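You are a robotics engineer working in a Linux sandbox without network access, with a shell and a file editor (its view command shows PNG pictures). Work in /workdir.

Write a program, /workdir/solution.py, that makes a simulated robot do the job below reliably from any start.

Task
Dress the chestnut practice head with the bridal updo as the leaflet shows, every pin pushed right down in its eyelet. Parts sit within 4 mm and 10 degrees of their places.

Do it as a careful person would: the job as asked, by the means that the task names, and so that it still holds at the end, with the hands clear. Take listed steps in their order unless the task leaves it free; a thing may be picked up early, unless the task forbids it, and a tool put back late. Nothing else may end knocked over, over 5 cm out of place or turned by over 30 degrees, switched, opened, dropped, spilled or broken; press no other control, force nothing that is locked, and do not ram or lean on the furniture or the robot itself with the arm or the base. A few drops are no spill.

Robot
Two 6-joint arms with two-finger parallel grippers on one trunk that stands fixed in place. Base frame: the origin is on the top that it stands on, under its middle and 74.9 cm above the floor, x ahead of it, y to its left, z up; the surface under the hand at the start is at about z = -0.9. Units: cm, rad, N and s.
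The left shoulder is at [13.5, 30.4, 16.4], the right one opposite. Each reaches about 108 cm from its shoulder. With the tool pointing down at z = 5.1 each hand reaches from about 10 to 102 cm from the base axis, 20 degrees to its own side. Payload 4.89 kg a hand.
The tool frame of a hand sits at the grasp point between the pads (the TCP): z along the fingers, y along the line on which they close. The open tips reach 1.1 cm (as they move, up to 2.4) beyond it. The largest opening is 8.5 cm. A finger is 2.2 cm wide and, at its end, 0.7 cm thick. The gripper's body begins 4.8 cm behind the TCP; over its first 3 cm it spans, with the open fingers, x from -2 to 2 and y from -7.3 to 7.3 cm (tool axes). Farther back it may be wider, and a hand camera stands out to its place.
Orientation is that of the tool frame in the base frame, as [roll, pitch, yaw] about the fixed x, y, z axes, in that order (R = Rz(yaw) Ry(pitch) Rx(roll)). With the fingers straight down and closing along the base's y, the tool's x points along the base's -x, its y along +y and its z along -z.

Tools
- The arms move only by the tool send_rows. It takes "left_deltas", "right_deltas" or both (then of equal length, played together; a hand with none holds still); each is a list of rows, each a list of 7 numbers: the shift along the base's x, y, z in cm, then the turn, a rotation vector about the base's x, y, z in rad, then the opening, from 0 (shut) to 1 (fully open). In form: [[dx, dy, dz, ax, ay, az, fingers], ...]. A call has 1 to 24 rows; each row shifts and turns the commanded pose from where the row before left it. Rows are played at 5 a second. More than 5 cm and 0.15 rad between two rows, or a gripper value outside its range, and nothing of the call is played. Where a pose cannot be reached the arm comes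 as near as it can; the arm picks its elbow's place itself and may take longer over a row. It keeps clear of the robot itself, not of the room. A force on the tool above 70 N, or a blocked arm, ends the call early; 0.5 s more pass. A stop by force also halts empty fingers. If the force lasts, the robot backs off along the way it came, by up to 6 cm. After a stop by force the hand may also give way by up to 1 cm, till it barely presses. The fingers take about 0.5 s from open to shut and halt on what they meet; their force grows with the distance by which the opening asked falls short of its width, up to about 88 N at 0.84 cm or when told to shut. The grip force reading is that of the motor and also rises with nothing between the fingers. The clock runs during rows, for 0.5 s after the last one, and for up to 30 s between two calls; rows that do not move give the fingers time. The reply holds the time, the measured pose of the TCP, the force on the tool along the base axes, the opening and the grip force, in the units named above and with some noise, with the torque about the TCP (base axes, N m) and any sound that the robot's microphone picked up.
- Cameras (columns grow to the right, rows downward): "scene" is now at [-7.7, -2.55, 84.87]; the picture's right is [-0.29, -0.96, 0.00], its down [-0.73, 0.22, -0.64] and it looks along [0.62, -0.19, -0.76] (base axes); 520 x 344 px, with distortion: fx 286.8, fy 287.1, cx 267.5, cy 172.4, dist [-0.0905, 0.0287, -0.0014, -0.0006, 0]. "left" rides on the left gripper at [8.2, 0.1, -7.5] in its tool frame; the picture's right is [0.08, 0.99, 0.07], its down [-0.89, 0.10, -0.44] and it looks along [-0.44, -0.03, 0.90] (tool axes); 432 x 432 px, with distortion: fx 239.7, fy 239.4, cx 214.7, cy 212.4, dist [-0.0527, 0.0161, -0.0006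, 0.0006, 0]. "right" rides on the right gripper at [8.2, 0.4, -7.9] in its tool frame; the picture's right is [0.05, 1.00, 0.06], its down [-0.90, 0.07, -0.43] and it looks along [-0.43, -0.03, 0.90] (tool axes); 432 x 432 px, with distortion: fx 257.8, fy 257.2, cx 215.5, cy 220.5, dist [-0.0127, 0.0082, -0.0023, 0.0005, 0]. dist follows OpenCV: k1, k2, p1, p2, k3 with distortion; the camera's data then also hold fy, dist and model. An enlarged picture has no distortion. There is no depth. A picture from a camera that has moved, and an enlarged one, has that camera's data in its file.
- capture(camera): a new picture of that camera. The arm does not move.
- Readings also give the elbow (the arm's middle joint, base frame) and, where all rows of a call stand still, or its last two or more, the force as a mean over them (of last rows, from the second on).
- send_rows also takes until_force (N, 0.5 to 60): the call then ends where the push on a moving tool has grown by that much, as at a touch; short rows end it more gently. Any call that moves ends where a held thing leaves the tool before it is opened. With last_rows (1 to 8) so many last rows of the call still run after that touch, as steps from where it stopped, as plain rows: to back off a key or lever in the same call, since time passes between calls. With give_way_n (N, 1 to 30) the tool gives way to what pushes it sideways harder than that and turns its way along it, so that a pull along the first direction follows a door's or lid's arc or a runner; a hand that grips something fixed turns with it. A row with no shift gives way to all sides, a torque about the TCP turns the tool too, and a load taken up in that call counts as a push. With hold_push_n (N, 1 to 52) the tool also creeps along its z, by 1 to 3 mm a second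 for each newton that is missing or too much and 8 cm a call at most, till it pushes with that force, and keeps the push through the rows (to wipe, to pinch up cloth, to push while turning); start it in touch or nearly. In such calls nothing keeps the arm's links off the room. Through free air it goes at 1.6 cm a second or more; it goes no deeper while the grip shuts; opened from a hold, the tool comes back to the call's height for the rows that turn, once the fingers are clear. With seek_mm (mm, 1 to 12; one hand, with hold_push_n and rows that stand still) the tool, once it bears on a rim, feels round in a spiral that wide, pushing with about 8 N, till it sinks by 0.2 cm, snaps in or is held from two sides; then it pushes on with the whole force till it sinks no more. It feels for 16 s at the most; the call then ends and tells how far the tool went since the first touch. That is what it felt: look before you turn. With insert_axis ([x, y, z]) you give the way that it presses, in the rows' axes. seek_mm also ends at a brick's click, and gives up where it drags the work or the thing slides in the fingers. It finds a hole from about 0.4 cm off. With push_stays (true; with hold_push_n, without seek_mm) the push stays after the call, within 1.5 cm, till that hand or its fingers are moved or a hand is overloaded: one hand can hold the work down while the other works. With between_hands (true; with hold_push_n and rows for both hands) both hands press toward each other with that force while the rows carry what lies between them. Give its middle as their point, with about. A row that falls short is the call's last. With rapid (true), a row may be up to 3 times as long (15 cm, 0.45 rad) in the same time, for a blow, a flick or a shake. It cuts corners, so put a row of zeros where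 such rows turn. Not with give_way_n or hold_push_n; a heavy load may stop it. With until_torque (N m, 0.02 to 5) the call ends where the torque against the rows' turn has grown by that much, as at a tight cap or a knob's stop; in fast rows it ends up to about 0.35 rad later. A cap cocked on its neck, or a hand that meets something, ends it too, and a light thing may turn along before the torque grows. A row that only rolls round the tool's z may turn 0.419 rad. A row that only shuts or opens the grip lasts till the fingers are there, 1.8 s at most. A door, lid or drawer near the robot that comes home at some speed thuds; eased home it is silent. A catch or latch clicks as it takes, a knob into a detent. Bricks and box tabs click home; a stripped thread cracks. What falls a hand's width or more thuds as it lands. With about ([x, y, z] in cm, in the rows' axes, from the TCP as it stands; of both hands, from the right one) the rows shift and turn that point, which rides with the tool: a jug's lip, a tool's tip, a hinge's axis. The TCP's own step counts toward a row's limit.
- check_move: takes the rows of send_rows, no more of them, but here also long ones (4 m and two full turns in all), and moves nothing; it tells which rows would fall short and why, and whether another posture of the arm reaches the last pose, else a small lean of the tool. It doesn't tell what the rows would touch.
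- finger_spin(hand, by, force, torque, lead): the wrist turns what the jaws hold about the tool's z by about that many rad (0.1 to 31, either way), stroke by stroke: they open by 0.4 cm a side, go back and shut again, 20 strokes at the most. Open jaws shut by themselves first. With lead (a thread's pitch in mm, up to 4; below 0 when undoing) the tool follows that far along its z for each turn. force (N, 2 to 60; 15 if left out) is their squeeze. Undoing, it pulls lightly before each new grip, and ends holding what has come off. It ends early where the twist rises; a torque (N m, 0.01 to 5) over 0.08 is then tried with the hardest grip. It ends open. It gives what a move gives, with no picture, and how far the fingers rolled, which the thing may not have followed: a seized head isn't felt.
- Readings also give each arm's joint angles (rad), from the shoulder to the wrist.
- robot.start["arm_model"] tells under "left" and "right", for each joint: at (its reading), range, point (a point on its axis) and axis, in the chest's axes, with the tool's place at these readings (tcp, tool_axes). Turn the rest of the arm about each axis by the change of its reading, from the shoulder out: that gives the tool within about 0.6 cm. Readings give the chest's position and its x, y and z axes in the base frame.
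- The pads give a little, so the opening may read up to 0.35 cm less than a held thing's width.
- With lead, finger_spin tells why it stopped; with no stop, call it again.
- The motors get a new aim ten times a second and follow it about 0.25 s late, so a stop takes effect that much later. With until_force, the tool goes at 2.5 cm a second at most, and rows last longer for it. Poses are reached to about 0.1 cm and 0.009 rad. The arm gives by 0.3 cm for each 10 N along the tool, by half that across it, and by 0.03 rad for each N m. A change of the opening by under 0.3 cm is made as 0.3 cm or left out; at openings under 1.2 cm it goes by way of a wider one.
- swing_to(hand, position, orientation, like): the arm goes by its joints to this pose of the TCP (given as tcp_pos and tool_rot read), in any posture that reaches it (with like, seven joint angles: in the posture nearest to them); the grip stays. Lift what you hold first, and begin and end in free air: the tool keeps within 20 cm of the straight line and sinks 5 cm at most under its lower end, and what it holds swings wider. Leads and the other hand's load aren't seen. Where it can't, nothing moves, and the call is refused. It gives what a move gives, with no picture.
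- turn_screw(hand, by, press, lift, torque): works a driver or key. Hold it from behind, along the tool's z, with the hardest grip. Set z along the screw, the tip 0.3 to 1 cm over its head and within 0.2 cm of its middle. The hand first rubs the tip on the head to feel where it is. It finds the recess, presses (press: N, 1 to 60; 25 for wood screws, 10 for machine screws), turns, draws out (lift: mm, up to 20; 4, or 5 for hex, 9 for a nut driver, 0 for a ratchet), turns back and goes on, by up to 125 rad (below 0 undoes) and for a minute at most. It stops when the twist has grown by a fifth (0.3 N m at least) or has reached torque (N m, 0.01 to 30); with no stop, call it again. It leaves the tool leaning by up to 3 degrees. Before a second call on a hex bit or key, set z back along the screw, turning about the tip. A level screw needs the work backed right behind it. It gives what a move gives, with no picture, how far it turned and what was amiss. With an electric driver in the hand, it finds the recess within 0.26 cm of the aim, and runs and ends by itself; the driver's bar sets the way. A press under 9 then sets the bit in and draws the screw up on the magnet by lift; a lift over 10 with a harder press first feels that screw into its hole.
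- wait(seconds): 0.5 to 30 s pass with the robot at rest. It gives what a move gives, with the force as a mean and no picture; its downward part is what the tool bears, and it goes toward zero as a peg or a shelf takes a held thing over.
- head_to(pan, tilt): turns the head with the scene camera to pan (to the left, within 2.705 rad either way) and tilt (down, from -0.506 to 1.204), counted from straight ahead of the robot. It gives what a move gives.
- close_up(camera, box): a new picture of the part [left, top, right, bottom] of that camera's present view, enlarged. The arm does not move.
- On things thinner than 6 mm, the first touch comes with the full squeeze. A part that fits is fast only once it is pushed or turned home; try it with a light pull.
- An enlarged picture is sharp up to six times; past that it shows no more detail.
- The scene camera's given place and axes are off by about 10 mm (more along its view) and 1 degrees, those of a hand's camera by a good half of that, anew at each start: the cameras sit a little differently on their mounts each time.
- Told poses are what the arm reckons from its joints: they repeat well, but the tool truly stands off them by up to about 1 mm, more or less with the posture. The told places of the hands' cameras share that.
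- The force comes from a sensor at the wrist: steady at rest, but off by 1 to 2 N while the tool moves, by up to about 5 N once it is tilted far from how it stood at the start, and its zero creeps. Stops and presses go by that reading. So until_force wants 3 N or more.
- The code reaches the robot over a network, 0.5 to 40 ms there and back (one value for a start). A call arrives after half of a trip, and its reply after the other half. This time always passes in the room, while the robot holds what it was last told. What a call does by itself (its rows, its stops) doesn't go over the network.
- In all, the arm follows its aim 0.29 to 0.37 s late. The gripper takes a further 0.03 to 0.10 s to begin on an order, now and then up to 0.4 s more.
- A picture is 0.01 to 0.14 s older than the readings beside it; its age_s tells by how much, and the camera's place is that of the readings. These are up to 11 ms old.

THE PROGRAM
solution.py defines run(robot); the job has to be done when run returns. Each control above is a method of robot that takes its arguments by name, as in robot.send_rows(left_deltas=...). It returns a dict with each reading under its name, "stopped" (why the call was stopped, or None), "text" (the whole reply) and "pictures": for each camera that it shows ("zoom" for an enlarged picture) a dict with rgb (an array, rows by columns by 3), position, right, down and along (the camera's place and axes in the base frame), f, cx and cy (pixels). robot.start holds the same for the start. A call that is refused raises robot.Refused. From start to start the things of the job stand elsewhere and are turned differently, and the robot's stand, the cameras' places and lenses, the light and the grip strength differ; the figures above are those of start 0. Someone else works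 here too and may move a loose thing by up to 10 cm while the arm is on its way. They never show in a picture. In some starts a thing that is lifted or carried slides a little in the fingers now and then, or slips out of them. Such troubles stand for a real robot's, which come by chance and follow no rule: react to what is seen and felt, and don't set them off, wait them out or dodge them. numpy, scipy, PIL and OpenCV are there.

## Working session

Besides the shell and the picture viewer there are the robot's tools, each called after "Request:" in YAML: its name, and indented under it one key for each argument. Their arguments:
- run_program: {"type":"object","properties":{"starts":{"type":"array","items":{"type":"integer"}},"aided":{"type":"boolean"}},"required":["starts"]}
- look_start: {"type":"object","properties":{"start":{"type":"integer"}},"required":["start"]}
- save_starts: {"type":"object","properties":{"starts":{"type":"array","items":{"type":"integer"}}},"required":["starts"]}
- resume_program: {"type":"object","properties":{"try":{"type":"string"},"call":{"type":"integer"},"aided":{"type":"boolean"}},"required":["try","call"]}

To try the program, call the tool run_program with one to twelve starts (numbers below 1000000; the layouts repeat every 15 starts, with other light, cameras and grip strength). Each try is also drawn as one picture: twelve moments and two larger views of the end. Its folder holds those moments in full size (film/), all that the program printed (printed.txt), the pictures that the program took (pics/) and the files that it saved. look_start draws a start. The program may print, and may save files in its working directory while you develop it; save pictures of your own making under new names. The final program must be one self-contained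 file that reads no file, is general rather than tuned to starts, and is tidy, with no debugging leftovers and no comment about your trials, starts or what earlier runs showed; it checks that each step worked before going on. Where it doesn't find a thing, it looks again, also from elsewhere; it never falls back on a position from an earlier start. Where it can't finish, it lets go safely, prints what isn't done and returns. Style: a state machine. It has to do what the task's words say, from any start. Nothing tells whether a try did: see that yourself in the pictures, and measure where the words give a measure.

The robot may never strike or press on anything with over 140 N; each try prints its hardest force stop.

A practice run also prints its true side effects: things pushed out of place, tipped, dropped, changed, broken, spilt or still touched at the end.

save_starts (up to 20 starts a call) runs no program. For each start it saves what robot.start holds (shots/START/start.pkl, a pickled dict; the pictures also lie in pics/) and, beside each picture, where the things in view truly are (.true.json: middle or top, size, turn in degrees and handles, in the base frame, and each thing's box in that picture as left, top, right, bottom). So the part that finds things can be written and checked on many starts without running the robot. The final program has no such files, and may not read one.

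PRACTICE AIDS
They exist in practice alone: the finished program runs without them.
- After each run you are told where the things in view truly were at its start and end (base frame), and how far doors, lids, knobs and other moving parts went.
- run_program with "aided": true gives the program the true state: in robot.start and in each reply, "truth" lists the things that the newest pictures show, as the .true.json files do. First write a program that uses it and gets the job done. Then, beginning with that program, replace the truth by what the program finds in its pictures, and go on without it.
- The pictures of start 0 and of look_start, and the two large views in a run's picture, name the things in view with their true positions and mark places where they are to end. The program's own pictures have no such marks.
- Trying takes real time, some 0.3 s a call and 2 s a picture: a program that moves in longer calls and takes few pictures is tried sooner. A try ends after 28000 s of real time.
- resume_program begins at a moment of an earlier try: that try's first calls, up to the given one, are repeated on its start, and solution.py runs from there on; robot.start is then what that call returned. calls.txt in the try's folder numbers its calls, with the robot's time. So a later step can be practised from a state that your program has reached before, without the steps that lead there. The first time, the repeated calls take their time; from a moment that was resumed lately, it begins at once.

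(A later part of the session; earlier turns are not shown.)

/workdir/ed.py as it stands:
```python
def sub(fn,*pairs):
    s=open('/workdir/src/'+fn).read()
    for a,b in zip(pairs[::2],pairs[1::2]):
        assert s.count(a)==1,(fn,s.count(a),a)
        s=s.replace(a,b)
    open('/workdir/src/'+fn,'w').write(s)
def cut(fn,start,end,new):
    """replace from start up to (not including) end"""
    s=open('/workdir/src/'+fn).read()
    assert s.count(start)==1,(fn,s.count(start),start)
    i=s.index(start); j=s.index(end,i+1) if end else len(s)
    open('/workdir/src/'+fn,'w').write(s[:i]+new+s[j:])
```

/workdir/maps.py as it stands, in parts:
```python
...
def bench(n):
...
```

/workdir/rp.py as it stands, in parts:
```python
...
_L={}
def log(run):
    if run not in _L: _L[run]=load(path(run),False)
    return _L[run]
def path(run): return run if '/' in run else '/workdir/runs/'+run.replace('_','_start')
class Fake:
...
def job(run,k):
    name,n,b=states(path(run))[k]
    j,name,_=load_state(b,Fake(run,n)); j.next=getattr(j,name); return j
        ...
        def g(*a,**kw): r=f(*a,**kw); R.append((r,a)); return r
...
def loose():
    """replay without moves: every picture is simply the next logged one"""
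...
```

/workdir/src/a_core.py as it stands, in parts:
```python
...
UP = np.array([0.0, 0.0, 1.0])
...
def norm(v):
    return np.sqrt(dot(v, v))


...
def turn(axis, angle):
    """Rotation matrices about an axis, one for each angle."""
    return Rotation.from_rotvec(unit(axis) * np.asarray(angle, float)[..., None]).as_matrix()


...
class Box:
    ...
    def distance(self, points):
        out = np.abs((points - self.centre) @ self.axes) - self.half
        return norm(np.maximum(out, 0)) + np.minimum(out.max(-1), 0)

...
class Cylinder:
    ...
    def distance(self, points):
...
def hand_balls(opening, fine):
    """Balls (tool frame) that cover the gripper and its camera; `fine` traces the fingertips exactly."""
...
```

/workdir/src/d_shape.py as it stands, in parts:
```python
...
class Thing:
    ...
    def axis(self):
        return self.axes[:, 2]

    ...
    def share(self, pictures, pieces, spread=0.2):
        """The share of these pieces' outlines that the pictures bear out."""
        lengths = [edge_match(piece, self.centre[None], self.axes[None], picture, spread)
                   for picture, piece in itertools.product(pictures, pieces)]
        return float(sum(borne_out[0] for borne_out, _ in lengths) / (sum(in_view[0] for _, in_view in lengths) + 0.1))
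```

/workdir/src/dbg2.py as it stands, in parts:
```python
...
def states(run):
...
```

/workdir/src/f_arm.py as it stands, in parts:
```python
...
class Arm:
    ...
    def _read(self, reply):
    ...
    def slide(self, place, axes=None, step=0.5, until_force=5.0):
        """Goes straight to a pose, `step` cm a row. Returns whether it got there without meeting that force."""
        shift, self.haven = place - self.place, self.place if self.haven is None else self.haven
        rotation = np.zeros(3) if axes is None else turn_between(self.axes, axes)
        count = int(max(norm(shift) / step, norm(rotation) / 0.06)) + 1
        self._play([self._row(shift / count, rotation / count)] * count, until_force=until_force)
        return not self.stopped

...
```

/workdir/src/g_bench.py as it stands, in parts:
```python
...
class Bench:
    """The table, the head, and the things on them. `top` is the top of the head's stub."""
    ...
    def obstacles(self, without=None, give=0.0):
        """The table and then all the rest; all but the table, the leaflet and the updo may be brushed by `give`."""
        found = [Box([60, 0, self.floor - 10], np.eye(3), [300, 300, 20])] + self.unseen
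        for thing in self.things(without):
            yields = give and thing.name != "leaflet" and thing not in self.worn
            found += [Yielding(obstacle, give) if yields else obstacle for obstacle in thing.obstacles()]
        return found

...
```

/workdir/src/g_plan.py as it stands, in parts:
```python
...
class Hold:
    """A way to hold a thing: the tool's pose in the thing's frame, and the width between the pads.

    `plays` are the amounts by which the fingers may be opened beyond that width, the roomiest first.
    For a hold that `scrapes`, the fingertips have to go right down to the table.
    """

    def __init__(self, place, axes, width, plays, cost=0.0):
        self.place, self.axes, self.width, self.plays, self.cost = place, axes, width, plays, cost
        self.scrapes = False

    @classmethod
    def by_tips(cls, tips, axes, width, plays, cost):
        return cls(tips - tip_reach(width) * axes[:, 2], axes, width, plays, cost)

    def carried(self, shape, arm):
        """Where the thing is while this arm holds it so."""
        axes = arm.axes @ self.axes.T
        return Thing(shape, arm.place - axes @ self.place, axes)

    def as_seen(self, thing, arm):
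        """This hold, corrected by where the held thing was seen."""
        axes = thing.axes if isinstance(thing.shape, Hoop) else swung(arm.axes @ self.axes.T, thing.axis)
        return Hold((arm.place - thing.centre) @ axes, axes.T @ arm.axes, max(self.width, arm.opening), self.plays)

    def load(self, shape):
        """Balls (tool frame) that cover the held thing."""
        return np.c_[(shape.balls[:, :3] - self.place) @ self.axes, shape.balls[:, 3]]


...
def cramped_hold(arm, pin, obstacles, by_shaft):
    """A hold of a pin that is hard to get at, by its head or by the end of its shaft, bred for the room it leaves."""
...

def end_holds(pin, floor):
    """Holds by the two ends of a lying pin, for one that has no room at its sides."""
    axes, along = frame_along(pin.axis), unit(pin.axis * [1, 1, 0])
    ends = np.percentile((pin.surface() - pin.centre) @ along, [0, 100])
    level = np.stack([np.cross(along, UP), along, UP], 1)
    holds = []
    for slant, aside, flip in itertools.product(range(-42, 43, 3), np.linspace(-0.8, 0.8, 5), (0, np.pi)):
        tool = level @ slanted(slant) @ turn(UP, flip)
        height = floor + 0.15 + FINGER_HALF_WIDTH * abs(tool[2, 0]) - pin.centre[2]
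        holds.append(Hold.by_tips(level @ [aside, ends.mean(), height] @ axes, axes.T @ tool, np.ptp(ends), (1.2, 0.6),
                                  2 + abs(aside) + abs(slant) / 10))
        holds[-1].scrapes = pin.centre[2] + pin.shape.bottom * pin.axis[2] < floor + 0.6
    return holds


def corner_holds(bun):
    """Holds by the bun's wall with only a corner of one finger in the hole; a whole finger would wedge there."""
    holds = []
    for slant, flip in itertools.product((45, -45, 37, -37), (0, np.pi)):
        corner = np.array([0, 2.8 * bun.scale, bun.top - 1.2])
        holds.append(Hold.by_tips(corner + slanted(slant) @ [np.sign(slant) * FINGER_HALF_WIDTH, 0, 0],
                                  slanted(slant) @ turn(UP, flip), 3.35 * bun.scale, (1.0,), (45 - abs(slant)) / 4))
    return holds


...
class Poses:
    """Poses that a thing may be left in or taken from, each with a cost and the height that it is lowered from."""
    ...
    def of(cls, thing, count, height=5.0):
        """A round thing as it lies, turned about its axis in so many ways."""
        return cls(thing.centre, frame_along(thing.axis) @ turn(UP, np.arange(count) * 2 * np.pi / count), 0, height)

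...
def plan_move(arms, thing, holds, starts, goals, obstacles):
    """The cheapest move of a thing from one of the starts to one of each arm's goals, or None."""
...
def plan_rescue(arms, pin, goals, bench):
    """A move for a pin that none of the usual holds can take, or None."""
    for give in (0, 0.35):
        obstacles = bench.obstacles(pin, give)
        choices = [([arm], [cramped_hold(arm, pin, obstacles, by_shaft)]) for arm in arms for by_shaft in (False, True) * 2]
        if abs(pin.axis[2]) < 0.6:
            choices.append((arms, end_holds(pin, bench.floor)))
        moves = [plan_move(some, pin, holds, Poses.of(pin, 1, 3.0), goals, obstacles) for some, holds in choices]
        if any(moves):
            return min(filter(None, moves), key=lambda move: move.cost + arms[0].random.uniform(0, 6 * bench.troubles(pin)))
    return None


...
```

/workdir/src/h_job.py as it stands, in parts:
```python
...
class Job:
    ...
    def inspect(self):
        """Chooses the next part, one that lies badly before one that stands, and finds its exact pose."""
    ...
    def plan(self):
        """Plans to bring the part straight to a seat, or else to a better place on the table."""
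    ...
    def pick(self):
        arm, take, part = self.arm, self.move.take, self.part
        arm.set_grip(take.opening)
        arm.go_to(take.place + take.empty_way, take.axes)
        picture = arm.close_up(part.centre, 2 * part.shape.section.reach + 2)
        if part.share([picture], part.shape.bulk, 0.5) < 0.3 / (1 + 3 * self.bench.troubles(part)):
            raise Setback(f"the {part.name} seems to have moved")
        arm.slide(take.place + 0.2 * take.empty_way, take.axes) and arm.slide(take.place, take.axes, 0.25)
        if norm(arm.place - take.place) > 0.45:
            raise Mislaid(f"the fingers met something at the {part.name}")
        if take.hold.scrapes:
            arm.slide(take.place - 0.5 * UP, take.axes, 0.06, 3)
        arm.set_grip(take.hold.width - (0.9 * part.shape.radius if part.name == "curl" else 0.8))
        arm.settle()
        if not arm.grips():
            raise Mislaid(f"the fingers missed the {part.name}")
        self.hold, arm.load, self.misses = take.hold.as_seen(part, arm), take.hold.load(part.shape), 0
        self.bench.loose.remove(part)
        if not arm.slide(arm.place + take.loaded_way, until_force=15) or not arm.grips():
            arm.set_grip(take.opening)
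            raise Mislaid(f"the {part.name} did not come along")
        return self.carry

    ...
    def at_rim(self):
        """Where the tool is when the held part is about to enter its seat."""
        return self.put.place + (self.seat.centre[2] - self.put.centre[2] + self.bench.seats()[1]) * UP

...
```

View /workdir/tmp/a.png

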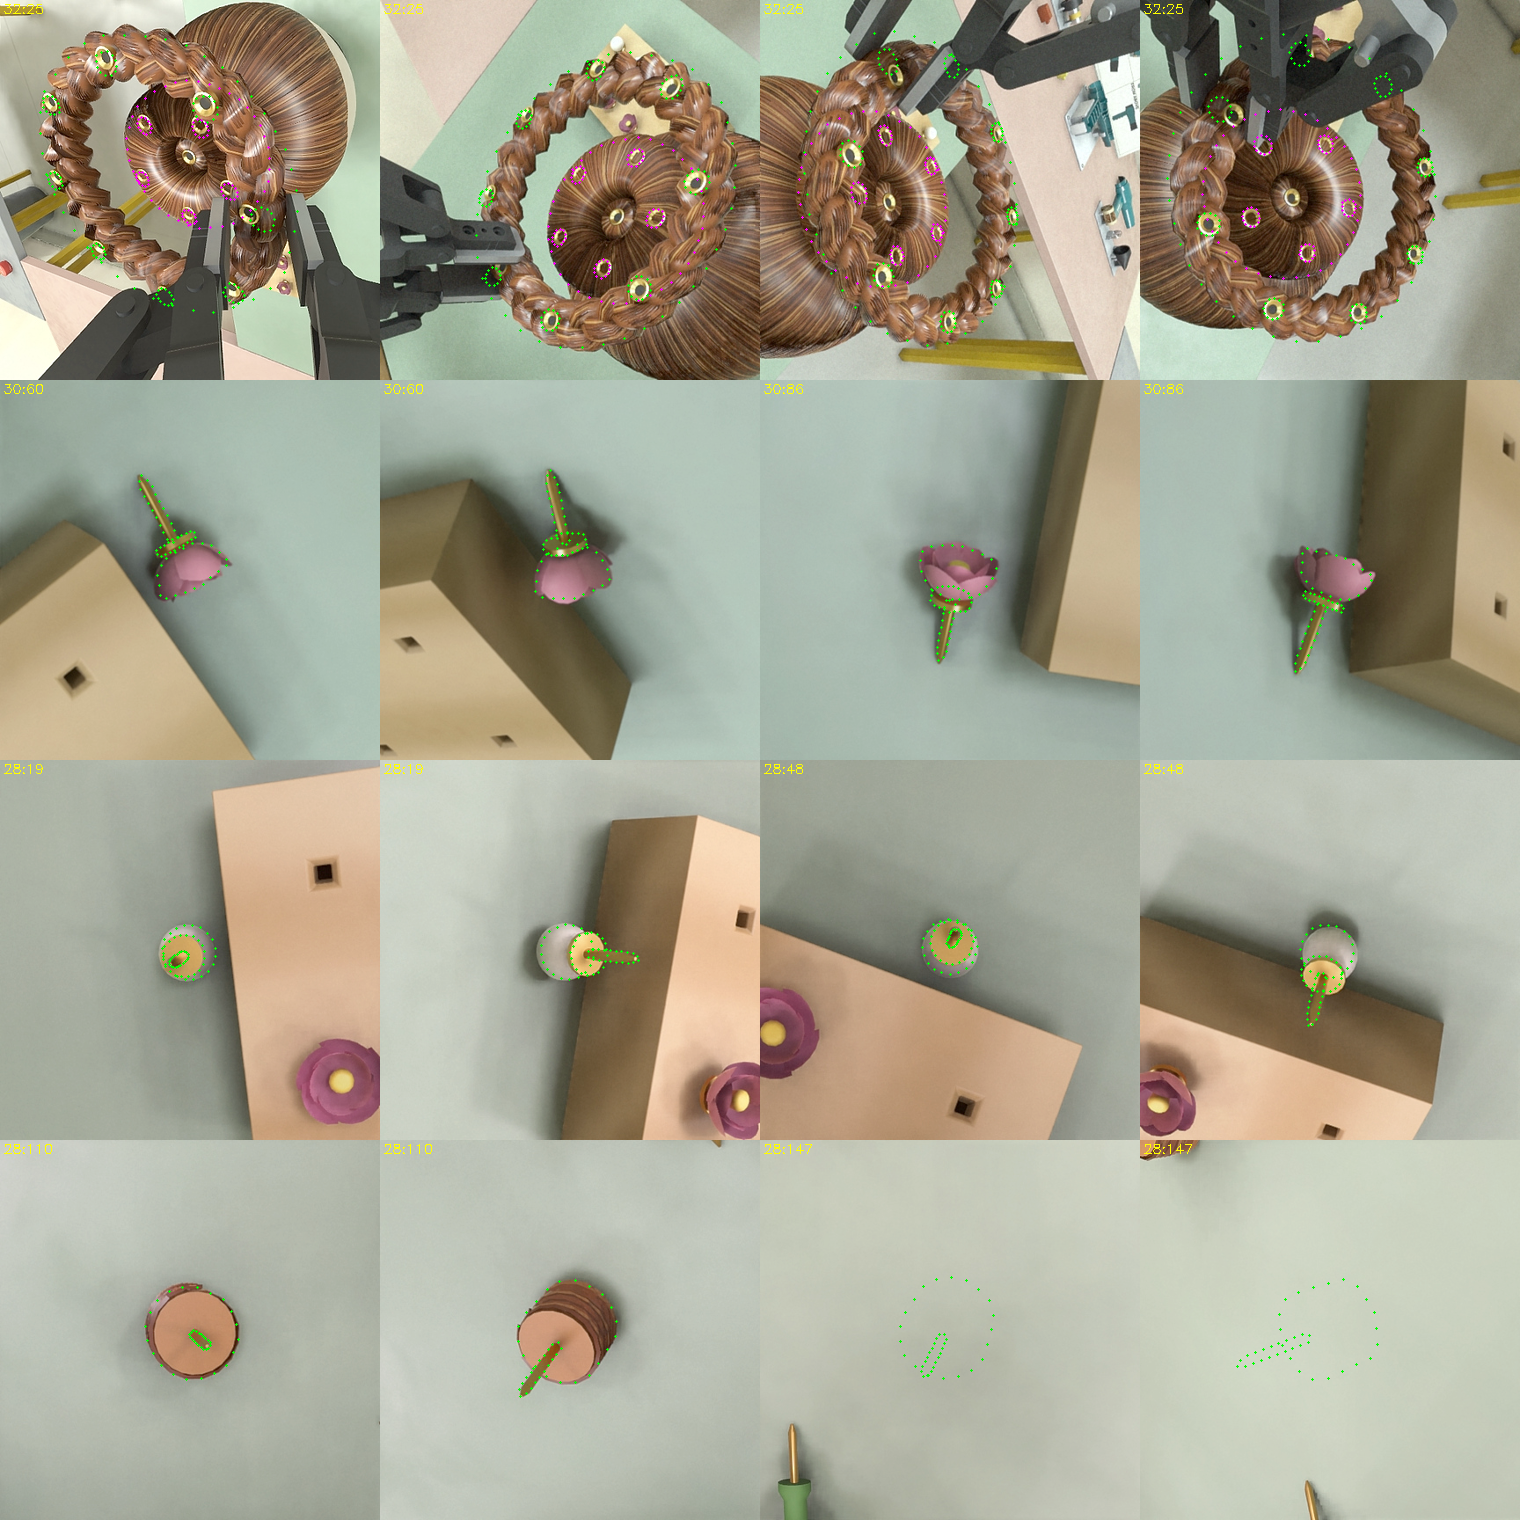

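```bash
cd /workdir && cat src/d_shape.py; grep -h "pick n=.* of [3-9]\.\|pick n=.* of 2\.9" runs/03[46]_*/trace.txt | awk '{print $1,$6,$7,$8,$9,$10,$11}' | tr '\n' ';'; sed -n '/^# .*hand/,/^class Linkage/p' src/a_core.py
```

```text
# ---------------------------------------------------------------- shapes of the things

class Piece:
    """A convex piece of one material: the hull of discs (x, y, z, radius) that lie square to the thing's z."""

    def __init__(self, material, discs, marks, thickness=None):
        self.material, self.discs, self.marks, self.weight = material, np.array(discs, float), marks, 1.0
        self.thickness = thickness or self.discs[:, 3].max() or np.inf
        half = (-0.03, 0.03, 0.5, 1.0, 1.57, 2.14, 2.64) if self.discs[:, 3].any() else np.arange(15) * np.pi / 15
        self.angles = np.r_[half, np.pi + np.array(half)]

    def outline(self, centres, frames, picture):
        """For each pose: evenly spaced pixels of the outline, their outward normals, and its length in pixels."""
        spots = (centres - picture.place)[:, None] + self.discs[:, :3] @ frames.transpose(0, 2, 1)
        sight, axis = unit(spots.mean(1)), frames[:, None, :, 2]
        side = unit(np.cross(axis[:, 0], sight))
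        ways = (np.cos(self.angles)[:, None] * side[:, None]
                + np.sin(self.angles)[:, None] * np.cross(sight, side)[:, None])
        spokes = ways - dot(ways, axis)[..., None] * axis
        extents = ways @ spots.transpose(0, 2, 1) + norm(spokes)[..., None] * self.discs[:, 3]
        outermost = (extents / dot(spots, sight[:, None])[:, None]).argmax(-1)
        each = np.arange(len(centres))[:, None]
        corners = picture.project(picture.place + spots[each, outermost] + self.discs[outermost, 3:] * unit(spokes))

        edges = np.roll(corners, -1, 1) - corners
        ends = np.cumsum(norm(edges), 1)
        marks = ends[:, -1:] * (np.arange(self.marks) + 0.5) / self.marks
        edge = (ends[:, None] < marks[..., None]).sum(-1)
        along = unit(edges[each, edge])
        pixels = (corners + edges)[each, edge] - along * (ends[each, edge] - marks)[..., None]
        return pixels, along[..., ::-1] * [1, -1], ends[:, -1]


class Shape:
    """A thing turned about its z. Profiles are (height, radius) from the bottom up."""

    def __init__(self, name, profiles, scale, bore=0.0):
        self.name, self.scale = name, scale
        profiles = [(material, scale * np.array(profile, float)) for material, profile in profiles]
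        self.pieces = [Piece(material, np.c_[np.zeros((len(profile), 2)), profile], 20) for material, profile in profiles]
        corners = np.vstack([profile for _, profile in profiles])
        self.bottom, self.top, self.radius = corners[0, 0], corners[-1, 0], corners[:, 1].max()
        self.profile, corners = corners, np.maximum(corners, [-np.inf, 0.25])
        inner = corners[::-1] * [1, -1] + [0, self.radius + scale * bore if bore else 0]
        self.section, self.landmarks = Section(np.vstack([corners, inner])), np.zeros((1, 3))

    def lowest(self, axes):
        """How far the thing reaches below its origin when its z points these ways."""
        rise = axes[..., 2:]
        return (self.profile[:, 1] * np.sqrt(np.maximum(1 - rise ** 2, 0)) - self.profile[:, 0] * rise).max(-1)

    def obstacles(self, centre, axes):
        return [Turned(self.section, centre, axes[:, 2])]


class Pin(Shape):
    """Its origin is the middle of its head; `collar` is the height of the face that rests on the eyelet."""

    def __init__(self, name, length, collar, head, scale):
        shaft = ("brass", [(-length, 0.03), (0.3 - length, 0.135), (-collar, 0.135)])
        super().__init__(name, [shaft] + head, scale)
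        self.collar, self.material, self.bulk = -collar * scale, head[-1][0], self.pieces[-1:]
        self.landmarks = np.outer((self.top, 0, 0, self.bottom + 1), UP)
        self.balls = np.array([(0, 0, 0, 1.15 * self.radius)]
                              + [(0, 0, z, 0.5) for z in np.linspace(self.bottom + 0.3, -1, 4)])


class Hoop(Shape):
    """The bun or the plait ring: a round wall of hair with a circle of eyelets on top."""

    def __init__(self, name, profile, bore, count, circle, proud, scale):
        super().__init__(name, [("hair", profile)], scale, bore)
        self.bore, self.pitch = bore * scale, 2 * np.pi / count
        self.eyelets = circle * scale * heading(np.arange(count) * self.pitch) + self.top * UP
        self.pieces[0].marks, self.pieces[0].weight = 40, 0.25
        self.pieces[0].angles = np.arange(36) * np.pi / 18
        self.pieces += [Piece("brass", [(*(eyelet - drop * UP), EYELET_RADIUS * scale) for drop in (0, proud)], 12, 0.14)
                        for eyelet in self.eyelets]
        self.bulk, self.landmarks = self.pieces[:1], self.eyelets
        wall = (self.radius - self.bore) / 2
        self.balls = np.c_[(self.bore + wall) * heading(np.arange(12) * np.pi / 6), np.full(12, wall + 0.4)]


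class Block:
    """A wooden pin holder."""

    def __init__(self, size):
        self.name, self.size = "holder", size
        self.pieces = [Piece("wood", np.c_[Box(np.zeros(3), np.eye(3), size).corners(), np.zeros(8)], 48)]

    def obstacles(self, centre, axes):
        return [Box(centre, axes, self.size)]


class Easel:
    """The leaflet: a board that leans back over its foot plate, with two struts behind it."""

    def __init__(self, width):
        self.name, self.width = "leaflet", width
        self.pieces = [Piece("card", [(x * width, y * width, z * width, 0) for y in (-0.5, 0.5)
                                      for x, z in ((0.23, 0), (-0.23, 0), (-0.124, 0.632))], 80)]

    def obstacles(self, centre, axes):
        boxes = (((0.053, 0, 0.316), -0.51, (0.015, 1, 0.724)), ((0, 0, 0), 0, (0.46, 1, 0.02)),
                 ((-0.1, 0, 0.2), 0, (0.24, 0.62, 0.4)))
        return [Box(centre + axes @ at * self.width, axes @ turn([0, 1, 0], lean), np.array(size) * self.width)
                for at, lean, size in boxes]


def kit(scale):
    """The shapes of the head and of the updo's parts at this size."""
    ball = [(-0.73 * np.cos(a), 0.73 * np.sin(a)) for a in np.linspace(0.2, 2.95, 7)]
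    shapes = [
        Shape("head", [("hair", [(-23.05, 6.55), (-22.4, 6.55), (-22.2, 4.7), (-19, 4.4), (-16.6, 6.6), (-14, 8.0),
                                 (-10.5, 8.5), (-7, 8.1), (-5, 7.2), (-3.7, 6.0), (-2.8, 4.5), (-2.4, 1.3),
                                 (-0.4, 1.2), (0, 0.5)])], scale),
        Hoop("bun", [(-1.68, 3.5), (-1.2, 4.2), (-0.6, 4.47), (0, 4.5), (0.6, 4.45), (1.2, 4.1), (1.62, 3.3)],
             1.35, 5, 3.07, 0.03, scale),
        Hoop("ring", [(-1.1, 6.4), (-0.6, 7.05), (0, 7.25), (0.6, 7.0), (1.0, 6.5)], 5.0, 8, 6.09, 0.2, scale),
        Pin("pearl", 2.87, 1.02, [("brass", [(-1.02, 0.54), (-0.82, 0.54)]), ("pearl", ball)], scale),
        Pin("blossom", 2.7, 0.85, [("brass", [(-0.85, 0.54), (-0.68, 0.54)]),
                                   ("blossom", [(-0.55, 0.5), (-0.3, 0.78), (0, 0.93), (0.3, 1.0), (0.45, 0.6)])], scale),
        Pin("curl", 3.42, 0.8, [("hair", [(-0.8, 1.29), (0.8, 1.29)])], scale),
        Pin("rose", 5.1, 3.2, [("stem", [(-3.2, 0.54), (-2.8, 0.54)]), ("stem", [(-2.6, 0.39), (-1.2, 0.42)]),
                               ("rose", [(-0.75, 0.85), (-0.35, 1.3), (0.1, 1.48), (0.35, 1.3), (0.7, 0.6)])], scale)]
    return {shape.name: shape for shape in shapes}


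# ---------------------------------------------------------------- fitting a shape to pictures

def edge_match(piece, centres, frames, picture, spread):
    """For each pose: how much of the piece's outline the picture bears out, and how much of it is in view (cm).

    A slender piece has to show on both its sides, or any edge behind it would do.
    """
    pixels, normals, length = piece.outline(centres, frames, picture)
    density = picture.pixels_per_cm(centres.mean(0))
    image = picture.material(piece.material)
    inside = sample(image, pixels - normals * min(max(spread * density, 1.0), piece.thickness * density))
    outside = sample(image, pixels + normals * max(spread * density, 1.2))
    step = dot(inside[..., 1:] - outside[..., 1:], inside[..., 1:] - outside[..., 1:])
    trust, clear_step = (1.0, 0.01) if piece.material == "pearl" else (0.8, 0.05)
    match = inside[..., 0] - np.minimum(inside[..., 0], outside[..., 0]) * (1 - trust * step / (step + clear_step))
    in_view, match = np.isfinite(match).mean(1), np.nan_to_num(match)
    lopsided = norm((match[..., None] * normals).mean(1)) if 0 < piece.discs[:, 3].max() < 0.2 else 0
    return (match.mean(1) - 0.8 * lopsided) * length / density, in_view * length / density


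def outline_scores(pieces, centres, frames, pictures, spread, doubt=0.0):
    """For each pose, the length of outline that the pictures bear out to within `spread`, less `doubt` of it all."""
    scores = np.zeros(len(centres))
    for picture, piece in itertools.product(pictures, pieces):
        borne_out, in_view = edge_match(piece, centres, frames, picture, spread)
        scores += piece.weight * (borne_out - doubt * in_view)
    return scores / max(len(pictures), 1)


def climb(score, centre, axes, shifts, turns, spreads, count=100):
    """Improves a pose by the cross-entropy method, with one round for each of the narrowing `spreads`."""
    random = np.random.default_rng(0)
    mean, covariance = np.zeros(6), np.diag(np.r_[np.ones(3) * shifts, np.ones(3) * turns] ** 2)
    best = mean
    for spread in spreads:
        tries = np.vstack([mean, best, random.multivariate_normal(mean, covariance, count)])
        scores = score(centre + tries[:, :3], Rotation.from_rotvec(tries[:, 3:]).as_matrix() @ axes, spread)
        elite = tries[np.argsort(-scores)[:count // 8]]
        covariance = 0.25 * covariance + 0.75 * (elite - mean).T @ (elite - mean) / len(elite)
        mean, best = elite.mean(0), elite[0]
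    return scores.max(), centre + mean[:3], Rotation.from_rotvec(mean[3:]).as_matrix() @ axes


def frames_along(axes):
    """Some frame for each z axis."""
    first = unit(np.cross(axes, [0.6, 0.64, 0.48]))
    return np.stack([first, np.cross(axes, first), axes], -1)


def all_ways(count):
    """Unit vectors spread evenly over the sphere."""
    z = np.linspace(1, -1, count)
    return heading(2.39996 * np.arange(count)) * np.sqrt(1 - z * z)[:, None] + z[:, None] * UP


class Thing:
    """A shape at a place."""

    def __init__(self, shape, centre, axes=np.eye(3)):
        self.shape, self.name, self.centre, self.axes = shape, shape.name, np.asarray(centre, float), axes

    @property
    def axis(self):
        return self.axes[:, 2]

    def obstacles(self):
        return self.shape.obstacles(self.centre, self.axes)

    def bulk(self):
        """A pin's head as an obstacle to the view of its shaft; nothing for other things."""
        discs = self.shape.bulk[0].discs
        ends = self.centre + discs[[0, -1], 2:3] * self.axis
        return [Cylinder(*ends, self.shape.radius, 0.3)] if isinstance(self.shape, Pin) else []

    def landmarks(self):
        """Points that a good view of the thing shows."""
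        return self.centre + self.shape.landmarks @ self.axes.T

    def surface(self):
        """Points that span the thing."""
        discs = np.vstack([piece.discs for piece in self.shape.pieces])
        if not discs[:, 3].any():
            discs = np.vstack([np.linspace(a, b, 9) for a, b in itertools.combinations(discs, 2)])
        rims = discs[:, None, :3] + discs[:, None, 3:] * heading(np.arange(16) * np.pi / 8)
        return self.centre + rims.reshape(-1, 3) @ self.axes.T

    def share(self, pictures, pieces, spread=0.2):
        """The share of these pieces' outlines that the pictures bear out."""
        lengths = [edge_match(piece, self.centre[None], self.axes[None], picture, spread)
                   for picture, piece in itertools.product(pictures, pieces)]
        return float(sum(borne_out[0] for borne_out, _ in lengths) / (sum(in_view[0] for _, in_view in lengths) + 0.1))
[11] w 3.08 of 3.13 gf 45.4;[5] w 3.29 of 3.35 gf 80.0;[5] w 4.6 of 3.62 gf 0.1;[10] w 3.52 of 3.62 gf 52.4;[176] w 3.2 of 3.20 gf 53.2;[185] w 3.12 of 3.20 gf 53.3;[5] w 3.16 of 3.14 gf 69.4;[8] w 3.43 of 3.53 gf 18.5;[74] w 3.39 of 3.33 gf 18.9;[153] w 3.08 of 3.12 gf 21.1;[5] w 3.44 of 3.51 gf 59.1;[169] w 3.04 of 3.10 gf 53.3;[8] w 3.2 of 3.24 gf 39.9;[5] w 3.6 of 3.61 gf 30.2;[173] w 3.2 of 3.19 gf 29.7;[8] w 3.37 of 3.46 gf 33.2;[171] w 3.04 of 3.05 gf 33.1;[5] w 3.39 of 3.47 gf 61.0;[5] w 3.34 of 3.44 gf 82.3;[5] w 3.33 of 3.34 gf 79.6;[156] w 2.97 of 2.95 gf 80.9;[5] w 3.2 of 3.22 gf 40.2;[5] w 3.13 of 3.14 gf 44.1;[5] w 3.39 of 3.47 gf 60.2;[11] w 3.48 of 3.47 gf 74.5;[5] w 3.07 of 3.14 gf 56.6;[62] w 2.21 of 2.96 gf 0.5;[83] w 2.24 of 2.96 gf 0.6;[88] w 2.16 of 2.95 gf 0.7;[5] w 3.34 of 3.44 gf 91.2;[136] w 3.04 of 3.04 gf 93.3;[5] w 3.56 of 3.58 gf 29.7;[175] w 3.16 of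 3.16 gf 29.9;[5] w 3.52 of 3.61 gf 31.2;[146] w 3.13 of 3.19 gf 32.6;
```

```bash
cd /workdir && sed -n '1,30p' src/a_core.py; grep -n "^def \|^class " src/a_core.py | tr '\n' ' '; sed -n '/^def tip_reach/,/^class Linkage/p' src/a_core.py; cat ed.py src/x.py; cat t13.py | head -60
```

```text
"""Dresses the practice head with the bridal updo.

Units are cm, rad and N; all places are in the robot's base frame unless a name says otherwise.
"""
import itertools

import cv2
import numpy as np
from scipy import ndimage, optimize
from scipy.spatial.transform import Rotation

HANDS = ("left", "right")
UP = np.array([0.0, 0.0, 1.0])
TOOL_DOWN = np.diag([-1.0, 1.0, -1.0])
MAX_OPENING = 8.5
FINGER_HALF_WIDTH = 1.1
FINGER_PROFILE = ((0, 0.7), (0.6, 1.1), (1.1, 1.35), (1.8, 1.35), (2.6, 1.35), (3.4, 1.35))
EYELET_RADIUS = 0.47


class Setback(Exception):
    """A step did not work out; the state machine decides how to go on."""


class Mislaid(Setback):
    """A thing is not where it was thought to be."""


# ---------------------------------------------------------------- small geometry

21:class Setback(Exception): 25:class Mislaid(Setback): 31:def unit(v): 36:def norm(v): 40:def dot(a, b): 44:def turn(axis, angle): 49:def heading(angle): 55:def bearing(v): 59:def wrap(angle, period=2 * np.pi): 63:def angle_between(a, b): 67:def across(axis): 73:def frame_along(axis): 79:def swung(axes, way): 84:def turn_between(first, second): 88:def grid(*ranges): 95:class Box: 109:class Cylinder: 125:class Turned: 137:class Section: 154:class Balls: 165:class Yielding: 175:def clearance(centres, radii, obstacles, enough=4.0): 194:def tip_reach(opening): 199:def finger_corners(opening, side, spare): 206:def hand_balls(opening, fine): 226:class Linkage: def tip_reach(opening):
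    """How far the fingertips stand beyond the TCP; the fingers swing on a linkage."""
    return np.sqrt(5.7 ** 2 - (opening / 2 - 0.6) ** 2) - 3.28


def finger_corners(opening, side, spare):
    """Points (tool frame) that span one finger, with some to spare."""
    return np.array([(x, side * (opening / 2 + y), tip_reach(opening) + spare - z)
                     for z, thick in FINGER_PROFILE + ((6.0, 2.4),) for y in (-spare, thick + spare)
                     for x in (-FINGER_HALF_WIDTH - spare, FINGER_HALF_WIDTH + spare)])


def hand_balls(opening, fine):
    """Balls (tool frame) that cover the gripper and its camera; `fine` traces the fingertips exactly."""
    half, tip = opening / 2, tip_reach(opening)
    balls = []
    for side in (-1, 1):
        if fine:
            balls += [(x, side * (half + y), tip - z, 0.0) for x in np.linspace(-1.1, 1.1, 5)
                      for z, thick in FINGER_PROFILE for y in (0, thick)]
        else:
            balls += [(0, side * (half + y), tip - z, r) for y, z, r in ((0.4, 0.6, 1.35), (0.7, 2.4, 1.5))]
        knuckle, elbow = np.array([half + 2.4, tip - 5.1]), np.array([5.4 + 0.2 * half, -7.0 - 0.3 * half])
        joints = [(half + 0.8, tip - 4.4), (half + 0.8, tip - 5.8), *np.linspace(knuckle, elbow, 4)]
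        balls += [(x, side * y, z, 1.05) for x in (-0.9, 0.9) for y, z in joints]
        balls += [(0, side * 3.2, -7.8, 2.6)]
    balls += [(0, 0, -7.4, 2.8), (0, 0, -10.4, 4.3), (0, 0, -13.0, 4.4)]
    balls += [(5.5, 0, -10.4, 2.2), (8.4, 0, -9.4, 2.3), (-4.2, 0, -10.2, 2.7)]
    balls = np.array(balls)
    return balls[:, :3], balls[:, 3]


class Linkage:
def sub(fn,*pairs):
    s=open('/workdir/src/'+fn).read()
    for a,b in zip(pairs[::2],pairs[1::2]):
        assert s.count(a)==1,(fn,s.count(a),a)
        s=s.replace(a,b)
    open('/workdir/src/'+fn,'w').write(s)
def cut(fn,start,end,new):
    """replace from start up to (not including) end"""
    s=open('/workdir/src/'+fn).read()
    assert s.count(start)==1,(fn,s.count(start),start)
    i=s.index(start); j=s.index(end,i+1) if end else len(s)
    open('/workdir/src/'+fn,'w').write(s[:i]+new+s[j:])
def which(robot):
    import glob
    for f in glob.glob('/workdir/shots/*/start.pkl'):
        s=pickle.load(open(f,'rb'))
        if norm(np.array(s['pictures']['scene']['position'])-robot.start['pictures']['scene']['position'])<.02 and abs(s['pictures']['left']['f']-robot.start['pictures']['left']['f'])<.01: return int(f.split('/')[3])
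def run(robot):
    n=which(robot); job=resume(f'034_{n}',3,robot); b=job.bench; R=job.robot
    w,p,y={29:(41.2,[30.53,-36.35,0],.1),31:(42.9,[44.98,-32.39,-.03],8.8),26:(43.9,[51.71,-33.22,-.17],6.1)}[n]
    leaf=b.fittings[0]=Thing(Easel(w),p,turn(UP,np.radians(y)))
    for a in job.arms: a.park()
    arm=job.arms[1]; out=[]
    for swing in (-.5,-.3,-.1,.1,.3):
        sh=np.arange(0.1,1.5,0.005); Q=np.stack([swing+0*sh,sh,1.5-sh*.9,0*sh+2.6,0*sh,0*sh],1)
        L,r=arm.linkage.balls(Q); g=clearance(L,r,leaf.obstacles()); k=np.argmax(g<0.8)
        go=arm.gaps(Q,b.obstacles(leaf))
        if not k or k+40>=len(Q) or go[k+10]<0.5: print('skip',swing); continue
        arm.travel(Q[k-12])
        for i in range(k,k+40):
            if go[i]<0: print('other'); break
            p,A=arm.linkage.pose(Q[i]); arm.slide(p,A)
            if 'leant' in R.last['text'] or arm.stopped:
                print(arm.posture[:3],'gap %.2f'%clearance(arm.linkage.balls(arm.posture[None])[0],r,leaf.obstacles())[0],'ball',(clearance(L[i][:,None],np.zeros(1),leaf.obstacles(),20)-r).argmin(),[l[:22] for l in R.last['text'].split('\n') if 'leant' in l]); out.append(arm.posture); break
        arm.slide(*arm.linkage.pose(Q[k-14]))
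    arm.park(); arm=job.arms[0]; arm.set_grip(3.5); rng=np.random.default_rng(n); H=b.head.obstacles(); c,r=hand_balls(3.5,True); touches=[]
    while len(touches)<26:
        N=3000; d=heading(rng.uniform(0,6.3,N)); A=Rotation.from_rotvec(rng.normal(size=(N,3))*[.4,.4,0]).as_matrix()@turn(UP,rng.uniform(0,6.3,N))@TOOL_DOWN
        P=b.at((0,0,0))+d*rng.uniform(8,19,(N,1))+UP*rng.uniform(3,8,(N,1))
        hand=P[:,None]+c@A.transpose(0,2,1); g=clearance(hand,r,H); Q,g2=arm.rate(P-2.5*d,A,b.obstacles(b.head)); _,g3=arm.rate(P+2*d,A,b.obstacles())
        L,lr=arm.linkage.balls(Q); ok=np.flatnonzero((abs(g-.9)<.2)&(g2>.5)&(g3>1)&(clearance(L,lr,H)>.5))
        if not len(ok): continue
        i=ok[0]
        try: arm.go_to(P[i]+2*d[i],A[i])
        except Setback as e: print(e); continue
        arm.slide(P[i],A[i]); free=arm.slide(P[i]-2.8*d[i],A[i],.1,3)
        gg=H[0].distance(arm.place+c@arm.axes.T)-r; at=arm.place+c[gg.argmin()]@arm.axes.T-b.at((0,0,0))
        print('free' if free else 'hit ',c[gg.argmin()].round(1),'gap %.2f'%gg.min(),'bearing %.0f h %.1f'%(np.degrees(bearing(at)-b.direction),at[2]),'F %.0f'%norm(arm.force),'leant' in R.last['text'] or '')
        touches.append((free,arm.place,arm.axes,arm.force,R.last['left_torque'])); arm.back_off()
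    pickle.dump((out,touches),open('touch.pkl','wb'))
from t11 import *
import time
LF={'034_19':(41.8+.2,[53.5,-23.4,-.36],1.6),'034_29':(41.2,[30.53,-36.35,0],.1),'034_31':(43,[44.98,-32.39,-.03],8.8),'034_25':(44.7,[46.18,-24.72,-.44],11.6)}
def fixed(c):
    j=job(*c); w,p,y=LF[c[0]]; j.bench.fittings[0]=Thing(Easel(w),p,turn(UP,np.radians(y))); j.bench.trouble_spots=[]; return j
if __name__=='__main__':
  for c in C:
    j=fixed(c); b,t=j.bench,j.part; print(c,t.centre,t.axis)
    for arm in j.arms:
        for h in list(cramped_holds(arm,t,b.obstacles(t)))[::2]:
            (p,),(a,)=[x[0] for x in Poses.of(t,1).tools([h])]
            g=arm.rate(p[None],a[None],b.obstacles(t),h.width+h.plays[-1])[1][0]
            if g>-.7: print('  ',arm.hand,'%.1f'%h.width,'%.2f'%g,why(arm,p,a,b,t,h.width+h.plays[-1])[:200])
```

```bash
cd /workdir && cat > t18.py <<'E'
from rp import *
import rp,glob
for d in sorted(glob.glob('runs/03[46]_start*')):
    run=d[5:].replace('start','')
    S=states(path(run))
    for k in sorted(S):
        if S[k][0]!='lower' or k>45 or k+1 not in S: continue
        j=job(run,k)
        if j.part.name!='ring': continue
        L=log(run); a=j.arm; b=j.bench; bun=b.worn[0]; rim=j.at_rim()[2]
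        last=[n for n in range(S[k][1],S[k+1][1]) if L[n]['kw'].get('until_force')==3][-1]
        a._read(L[last]['rep'])
        c,r=hand_balls(a.opening,True); P=a.place+c@a.axes.T; g=bun.obstacles()[0].distance(P)-r; i=g.argmin(); q=(P[i]-bun.centre)/b.scale
        h=j.hold.carried(j.part.shape,a)
        print(run,k,a.hand,'s %.2f'%b.scale,'STOP' if a.stopped else 'free','below rim %.2f plan %.2f'%(rim-a.place[2],rim-j.put.place[2]),'gap %.2f'%g[i],c[i].round(1),'r %.2f z %.2f'%(norm(q[:2]),q[2]),'ring off',(h.centre-bun.centre)[:2], 'w',a.opening)
    rp._L.clear()
E
python t18.py
```

```text
034_18 22 left s 0.94 free below rim 2.07 plan 2.03 gap 0.32 [ 0.  -1.8  2.4] r 4.15 z 1.51 ring off [ 0.11 -0.05] w 2.26
034_19 16 right s 1.00 free below rim 1.67 plan 1.70 gap 0.48 [0.  2.  2.4] r 4.03 z 1.73 ring off [ 0.04 -0.03] w 2.55
034_21 21 left s 1.08 free below rim 2.06 plan 2.04 gap 0.39 [ 0.  -2.1  2.4] r 4.34 z 1.39 ring off [-0.28  0.02] w 2.89
034_22 16 left s 0.94 free below rim 1.81 plan 1.83 gap 0.38 [0.  1.8 2.4] r 4.30 z 1.54 ring off [ 0.14 -0.18] w 2.3
034_23 19 right s 1.05 free below rim 2.06 plan 2.12 gap 0.42 [0.  2.  2.4] r 4.29 z 1.58 ring off [-0.04  0.06] w 2.62
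034_24 17 left s 1.05 free below rim 1.91 plan 1.90 gap 0.55 [0.  2.  2.4] r 4.34 z 1.71 ring off [0.18 0.05] w 2.68
034_25 19 left s 0.97 free below rim 1.55 plan 1.56 gap 0.49 [ 0.  -1.9  2.4] r 3.98 z 1.86 ring off [ 0.03 -0.02] w 2.48
034_26 16 right s 1.08 free below rim 1.88 plan 1.83 gap 0.44 [0.  2.1 2.4] r 4.20 z 1.64 ring off [0.09 0.07] w 2.84
034_27 20 right s 1.03 free below rim 2.06 plan 2.03 gap 0.30 [0.  2.  2.4] r 4.22 z 1.46 ring off [0.07 0.  ] w 2.67
034_29 16 right s 1.04 free below rim 1.89 plan 1.85 gap 0.36 [0.  2.  2.4] r 4.08 z 1.60 ring off [-0.03  0.03] w 2.61
034_31 15 right s 1.03 free below rim 2.01 plan 2.01 gap 0.40 [ 0.  -2.   2.4] r 4.36 z 1.42 ring off [-0.04  0.1 ] w 2.55
036_19 16 left s 1.00 free below rim 1.85 plan 1.89 gap 0.56 [ 0.  -2.   2.4] r 4.46 z 1.55 ring off [0.13 0.25] w 2.59
036_25 16 left s 0.96 free below rim 1.77 plan 1.74 gap 0.44 [ 0.  -1.9  2.4] r 4.02 z 1.72 ring off [0.11 0.09] w 2.48
036_28 17 right s 0.94 free below rim 2.07 plan 2.03 gap 0.34 [0.  1.9 2.4] r 4.37 z 1.48 ring off [-0.02 -0.14] w 2.38
036_29 23 right s 1.04 free below rim 2.06 plan 2.05 gap 0.35 [0.  2.  2.4] r 4.15 z 1.56 ring off [ 0.06 -0.13] w 2.64
036_30 16 left s 0.94 free below rim 1.63 plan 1.63 gap 0.48 [ 0.6 -1.9  2.4] r 4.22 z 1.71 ring off [0.19 0.15] w 2.37
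036_31 16 right s 1.03 free below rim 1.91 plan 1.82 gap 0.35 [0.  2.  2.4] r 4.08 z 1.60 ring off [0.14 0.03] w 2.58
036_32 22 left s 1.07 STOP below rim 0.19 plan 1.59 gap 1.49 [-0.6 -1.3  2.4] r 4.29 z 2.67 ring off [ 0.1  -0.13] w 2.6
036_32 24 left s 1.07 STOP below rim 0.26 plan 1.59 gap 1.44 [-0.6 -2.   2.4] r 3.75 z 2.88 ring off [ 0.01 -0.12] w 2.6
036_32 26 left s 1.07 STOP below rim 0.32 plan 1.59 gap 1.38 [-0.6 -2.   2.4] r 3.75 z 2.82 ring off [ 0.03 -0.15] w 2.56
036_32 28 left s 1.07 STOP below rim 0.26 plan 1.59 gap 1.40 [-0.6 -2.   2.4] r 3.71 z 2.85 ring off [ 0.05 -0.14] w 2.56
036_32 30 left s 1.07 STOP below rim 0.35 plan 1.59 gap 1.36 [-0.6 -2.   2.4] r 3.72 z 2.81 ring off [ 0.05 -0.12] w 2.56
036_32 41 right s 1.07 free below rim 1.96 plan 1.99 gap 0.48 [0.6 2.1 2.4] r 4.28 z 1.62 ring off [ 0.2  -0.18] w 2.8
036_36 15 left s 1.08 free below rim 2.08 plan 2.03 gap 0.41 [ 0.  -2.1  2.4] r 4.14 z 1.55 ring off [ 0.22 -0.16] w 2.71
```

```bash
cd /workdir && python - <<'E'
from ed import *
cut('g_plan.py','def end_holds','def corner_holds','''def face_holds(pin):
    """Holds by the top and the underside of a pin's head, just clear of the shaft, for a head with no room at its sides."""
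    tool, middle = np.roll(np.eye(3), 1, 0), (pin.top + pin.collar) / 2
    return [Hold.by_tips(np.array([-0.28, aside, middle]), tool @ turn(UP, flip), pin.top - pin.collar, (1.2, 0.7), 1 + abs(aside))
            for aside in np.linspace(-0.9, 0.9, 7) for flip in (0, np.pi)]


''')
sub('g_plan.py','''    For a hold that `scrapes`, the fingertips have to go right down to the table.
''','','''        self.scrapes = False
''','',
'''        choices = [([arm], [cramped_hold(arm, pin, obstacles, by_shaft)]) for arm in arms for by_shaft in (False, True) * 2]
        if abs(pin.axis[2]) < 0.6:
            choices.append((arms, end_holds(pin, bench.floor)))
        moves = [plan_move(some, pin, holds, Poses.of(pin, 1, 3.0), goals, obstacles) for some, holds in choices]
''','''        moves = [plan_move([arm], pin, [cramped_hold(arm, pin, obstacles, by_shaft)], Poses.of(pin, 1, 3.0), goals, obstacles)
                 for arm in arms for by_shaft in (False, True) * 2]
        moves.append(plan_move(arms, pin, face_holds(pin.shape), Poses.of(pin, 72, 3.0), goals, obstacles))
''')
sub('h_job.py','''        if take.hold.scrapes:
            arm.slide(take.place - 0.5 * UP, take.axes, 0.06, 3)
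''','')
E
cat > t19.py <<'E'
from rp import *
print(np.roll(np.eye(3),1,0))
for run,k in (('036_30',61),('034_23',73)):
    j=job(run,k); print(j.next.__name__); j.plan(); m=j.move
    print(run,j.arm.hand,m.cost,m.take.cost,m.take.hold.width,m.take.opening,m.take.axes[:,2],m.put.axes[:,2])
loose()
for run,k in (('036_28',19),('036_28',48),('036_28',51),('036_28',110),('036_28',147)):
    j=job(run,k); f=Bench.locate; R=[]
    Bench.locate=lambda s,p,v:(R.append(f(s,p,v)),R[-1])[1]
    try: j.inspect()
    except Setback: pass
    Bench.locate=f; s=R[0]; print(run,k,s.share(j.views,s.shape.bulk,.4),s.share(j.views,s.shape.pieces[:1]))
E
python t19.py
```

```text
[[0. 0. 1.]
 [1. 0. 0.]
 [0. 1. 0.]]
plan
036_30 left 2.880057258698714 0.29844752981487294 1.217949758321454 2.4179497583214538 [ 0.32 -0.24 -0.92] [ 0.  0. -1.]
plan
034_23 left 3.35812077224021 0.8514871996809009 1.3687779272358116 2.5687779272358116 [-0.41  0.06 -0.91] [ 0. -0. -1.]
036_28 19 0.25071977901383746 0.5495806292830132
036_28 48 0.2607722075161359 0.5722415159701761
036_28 51 0.3385727654506267 0.7426992887674513
036_28 110 0.98068706758393 0.8298034598736421
036_28 147 0.0 0.0
```

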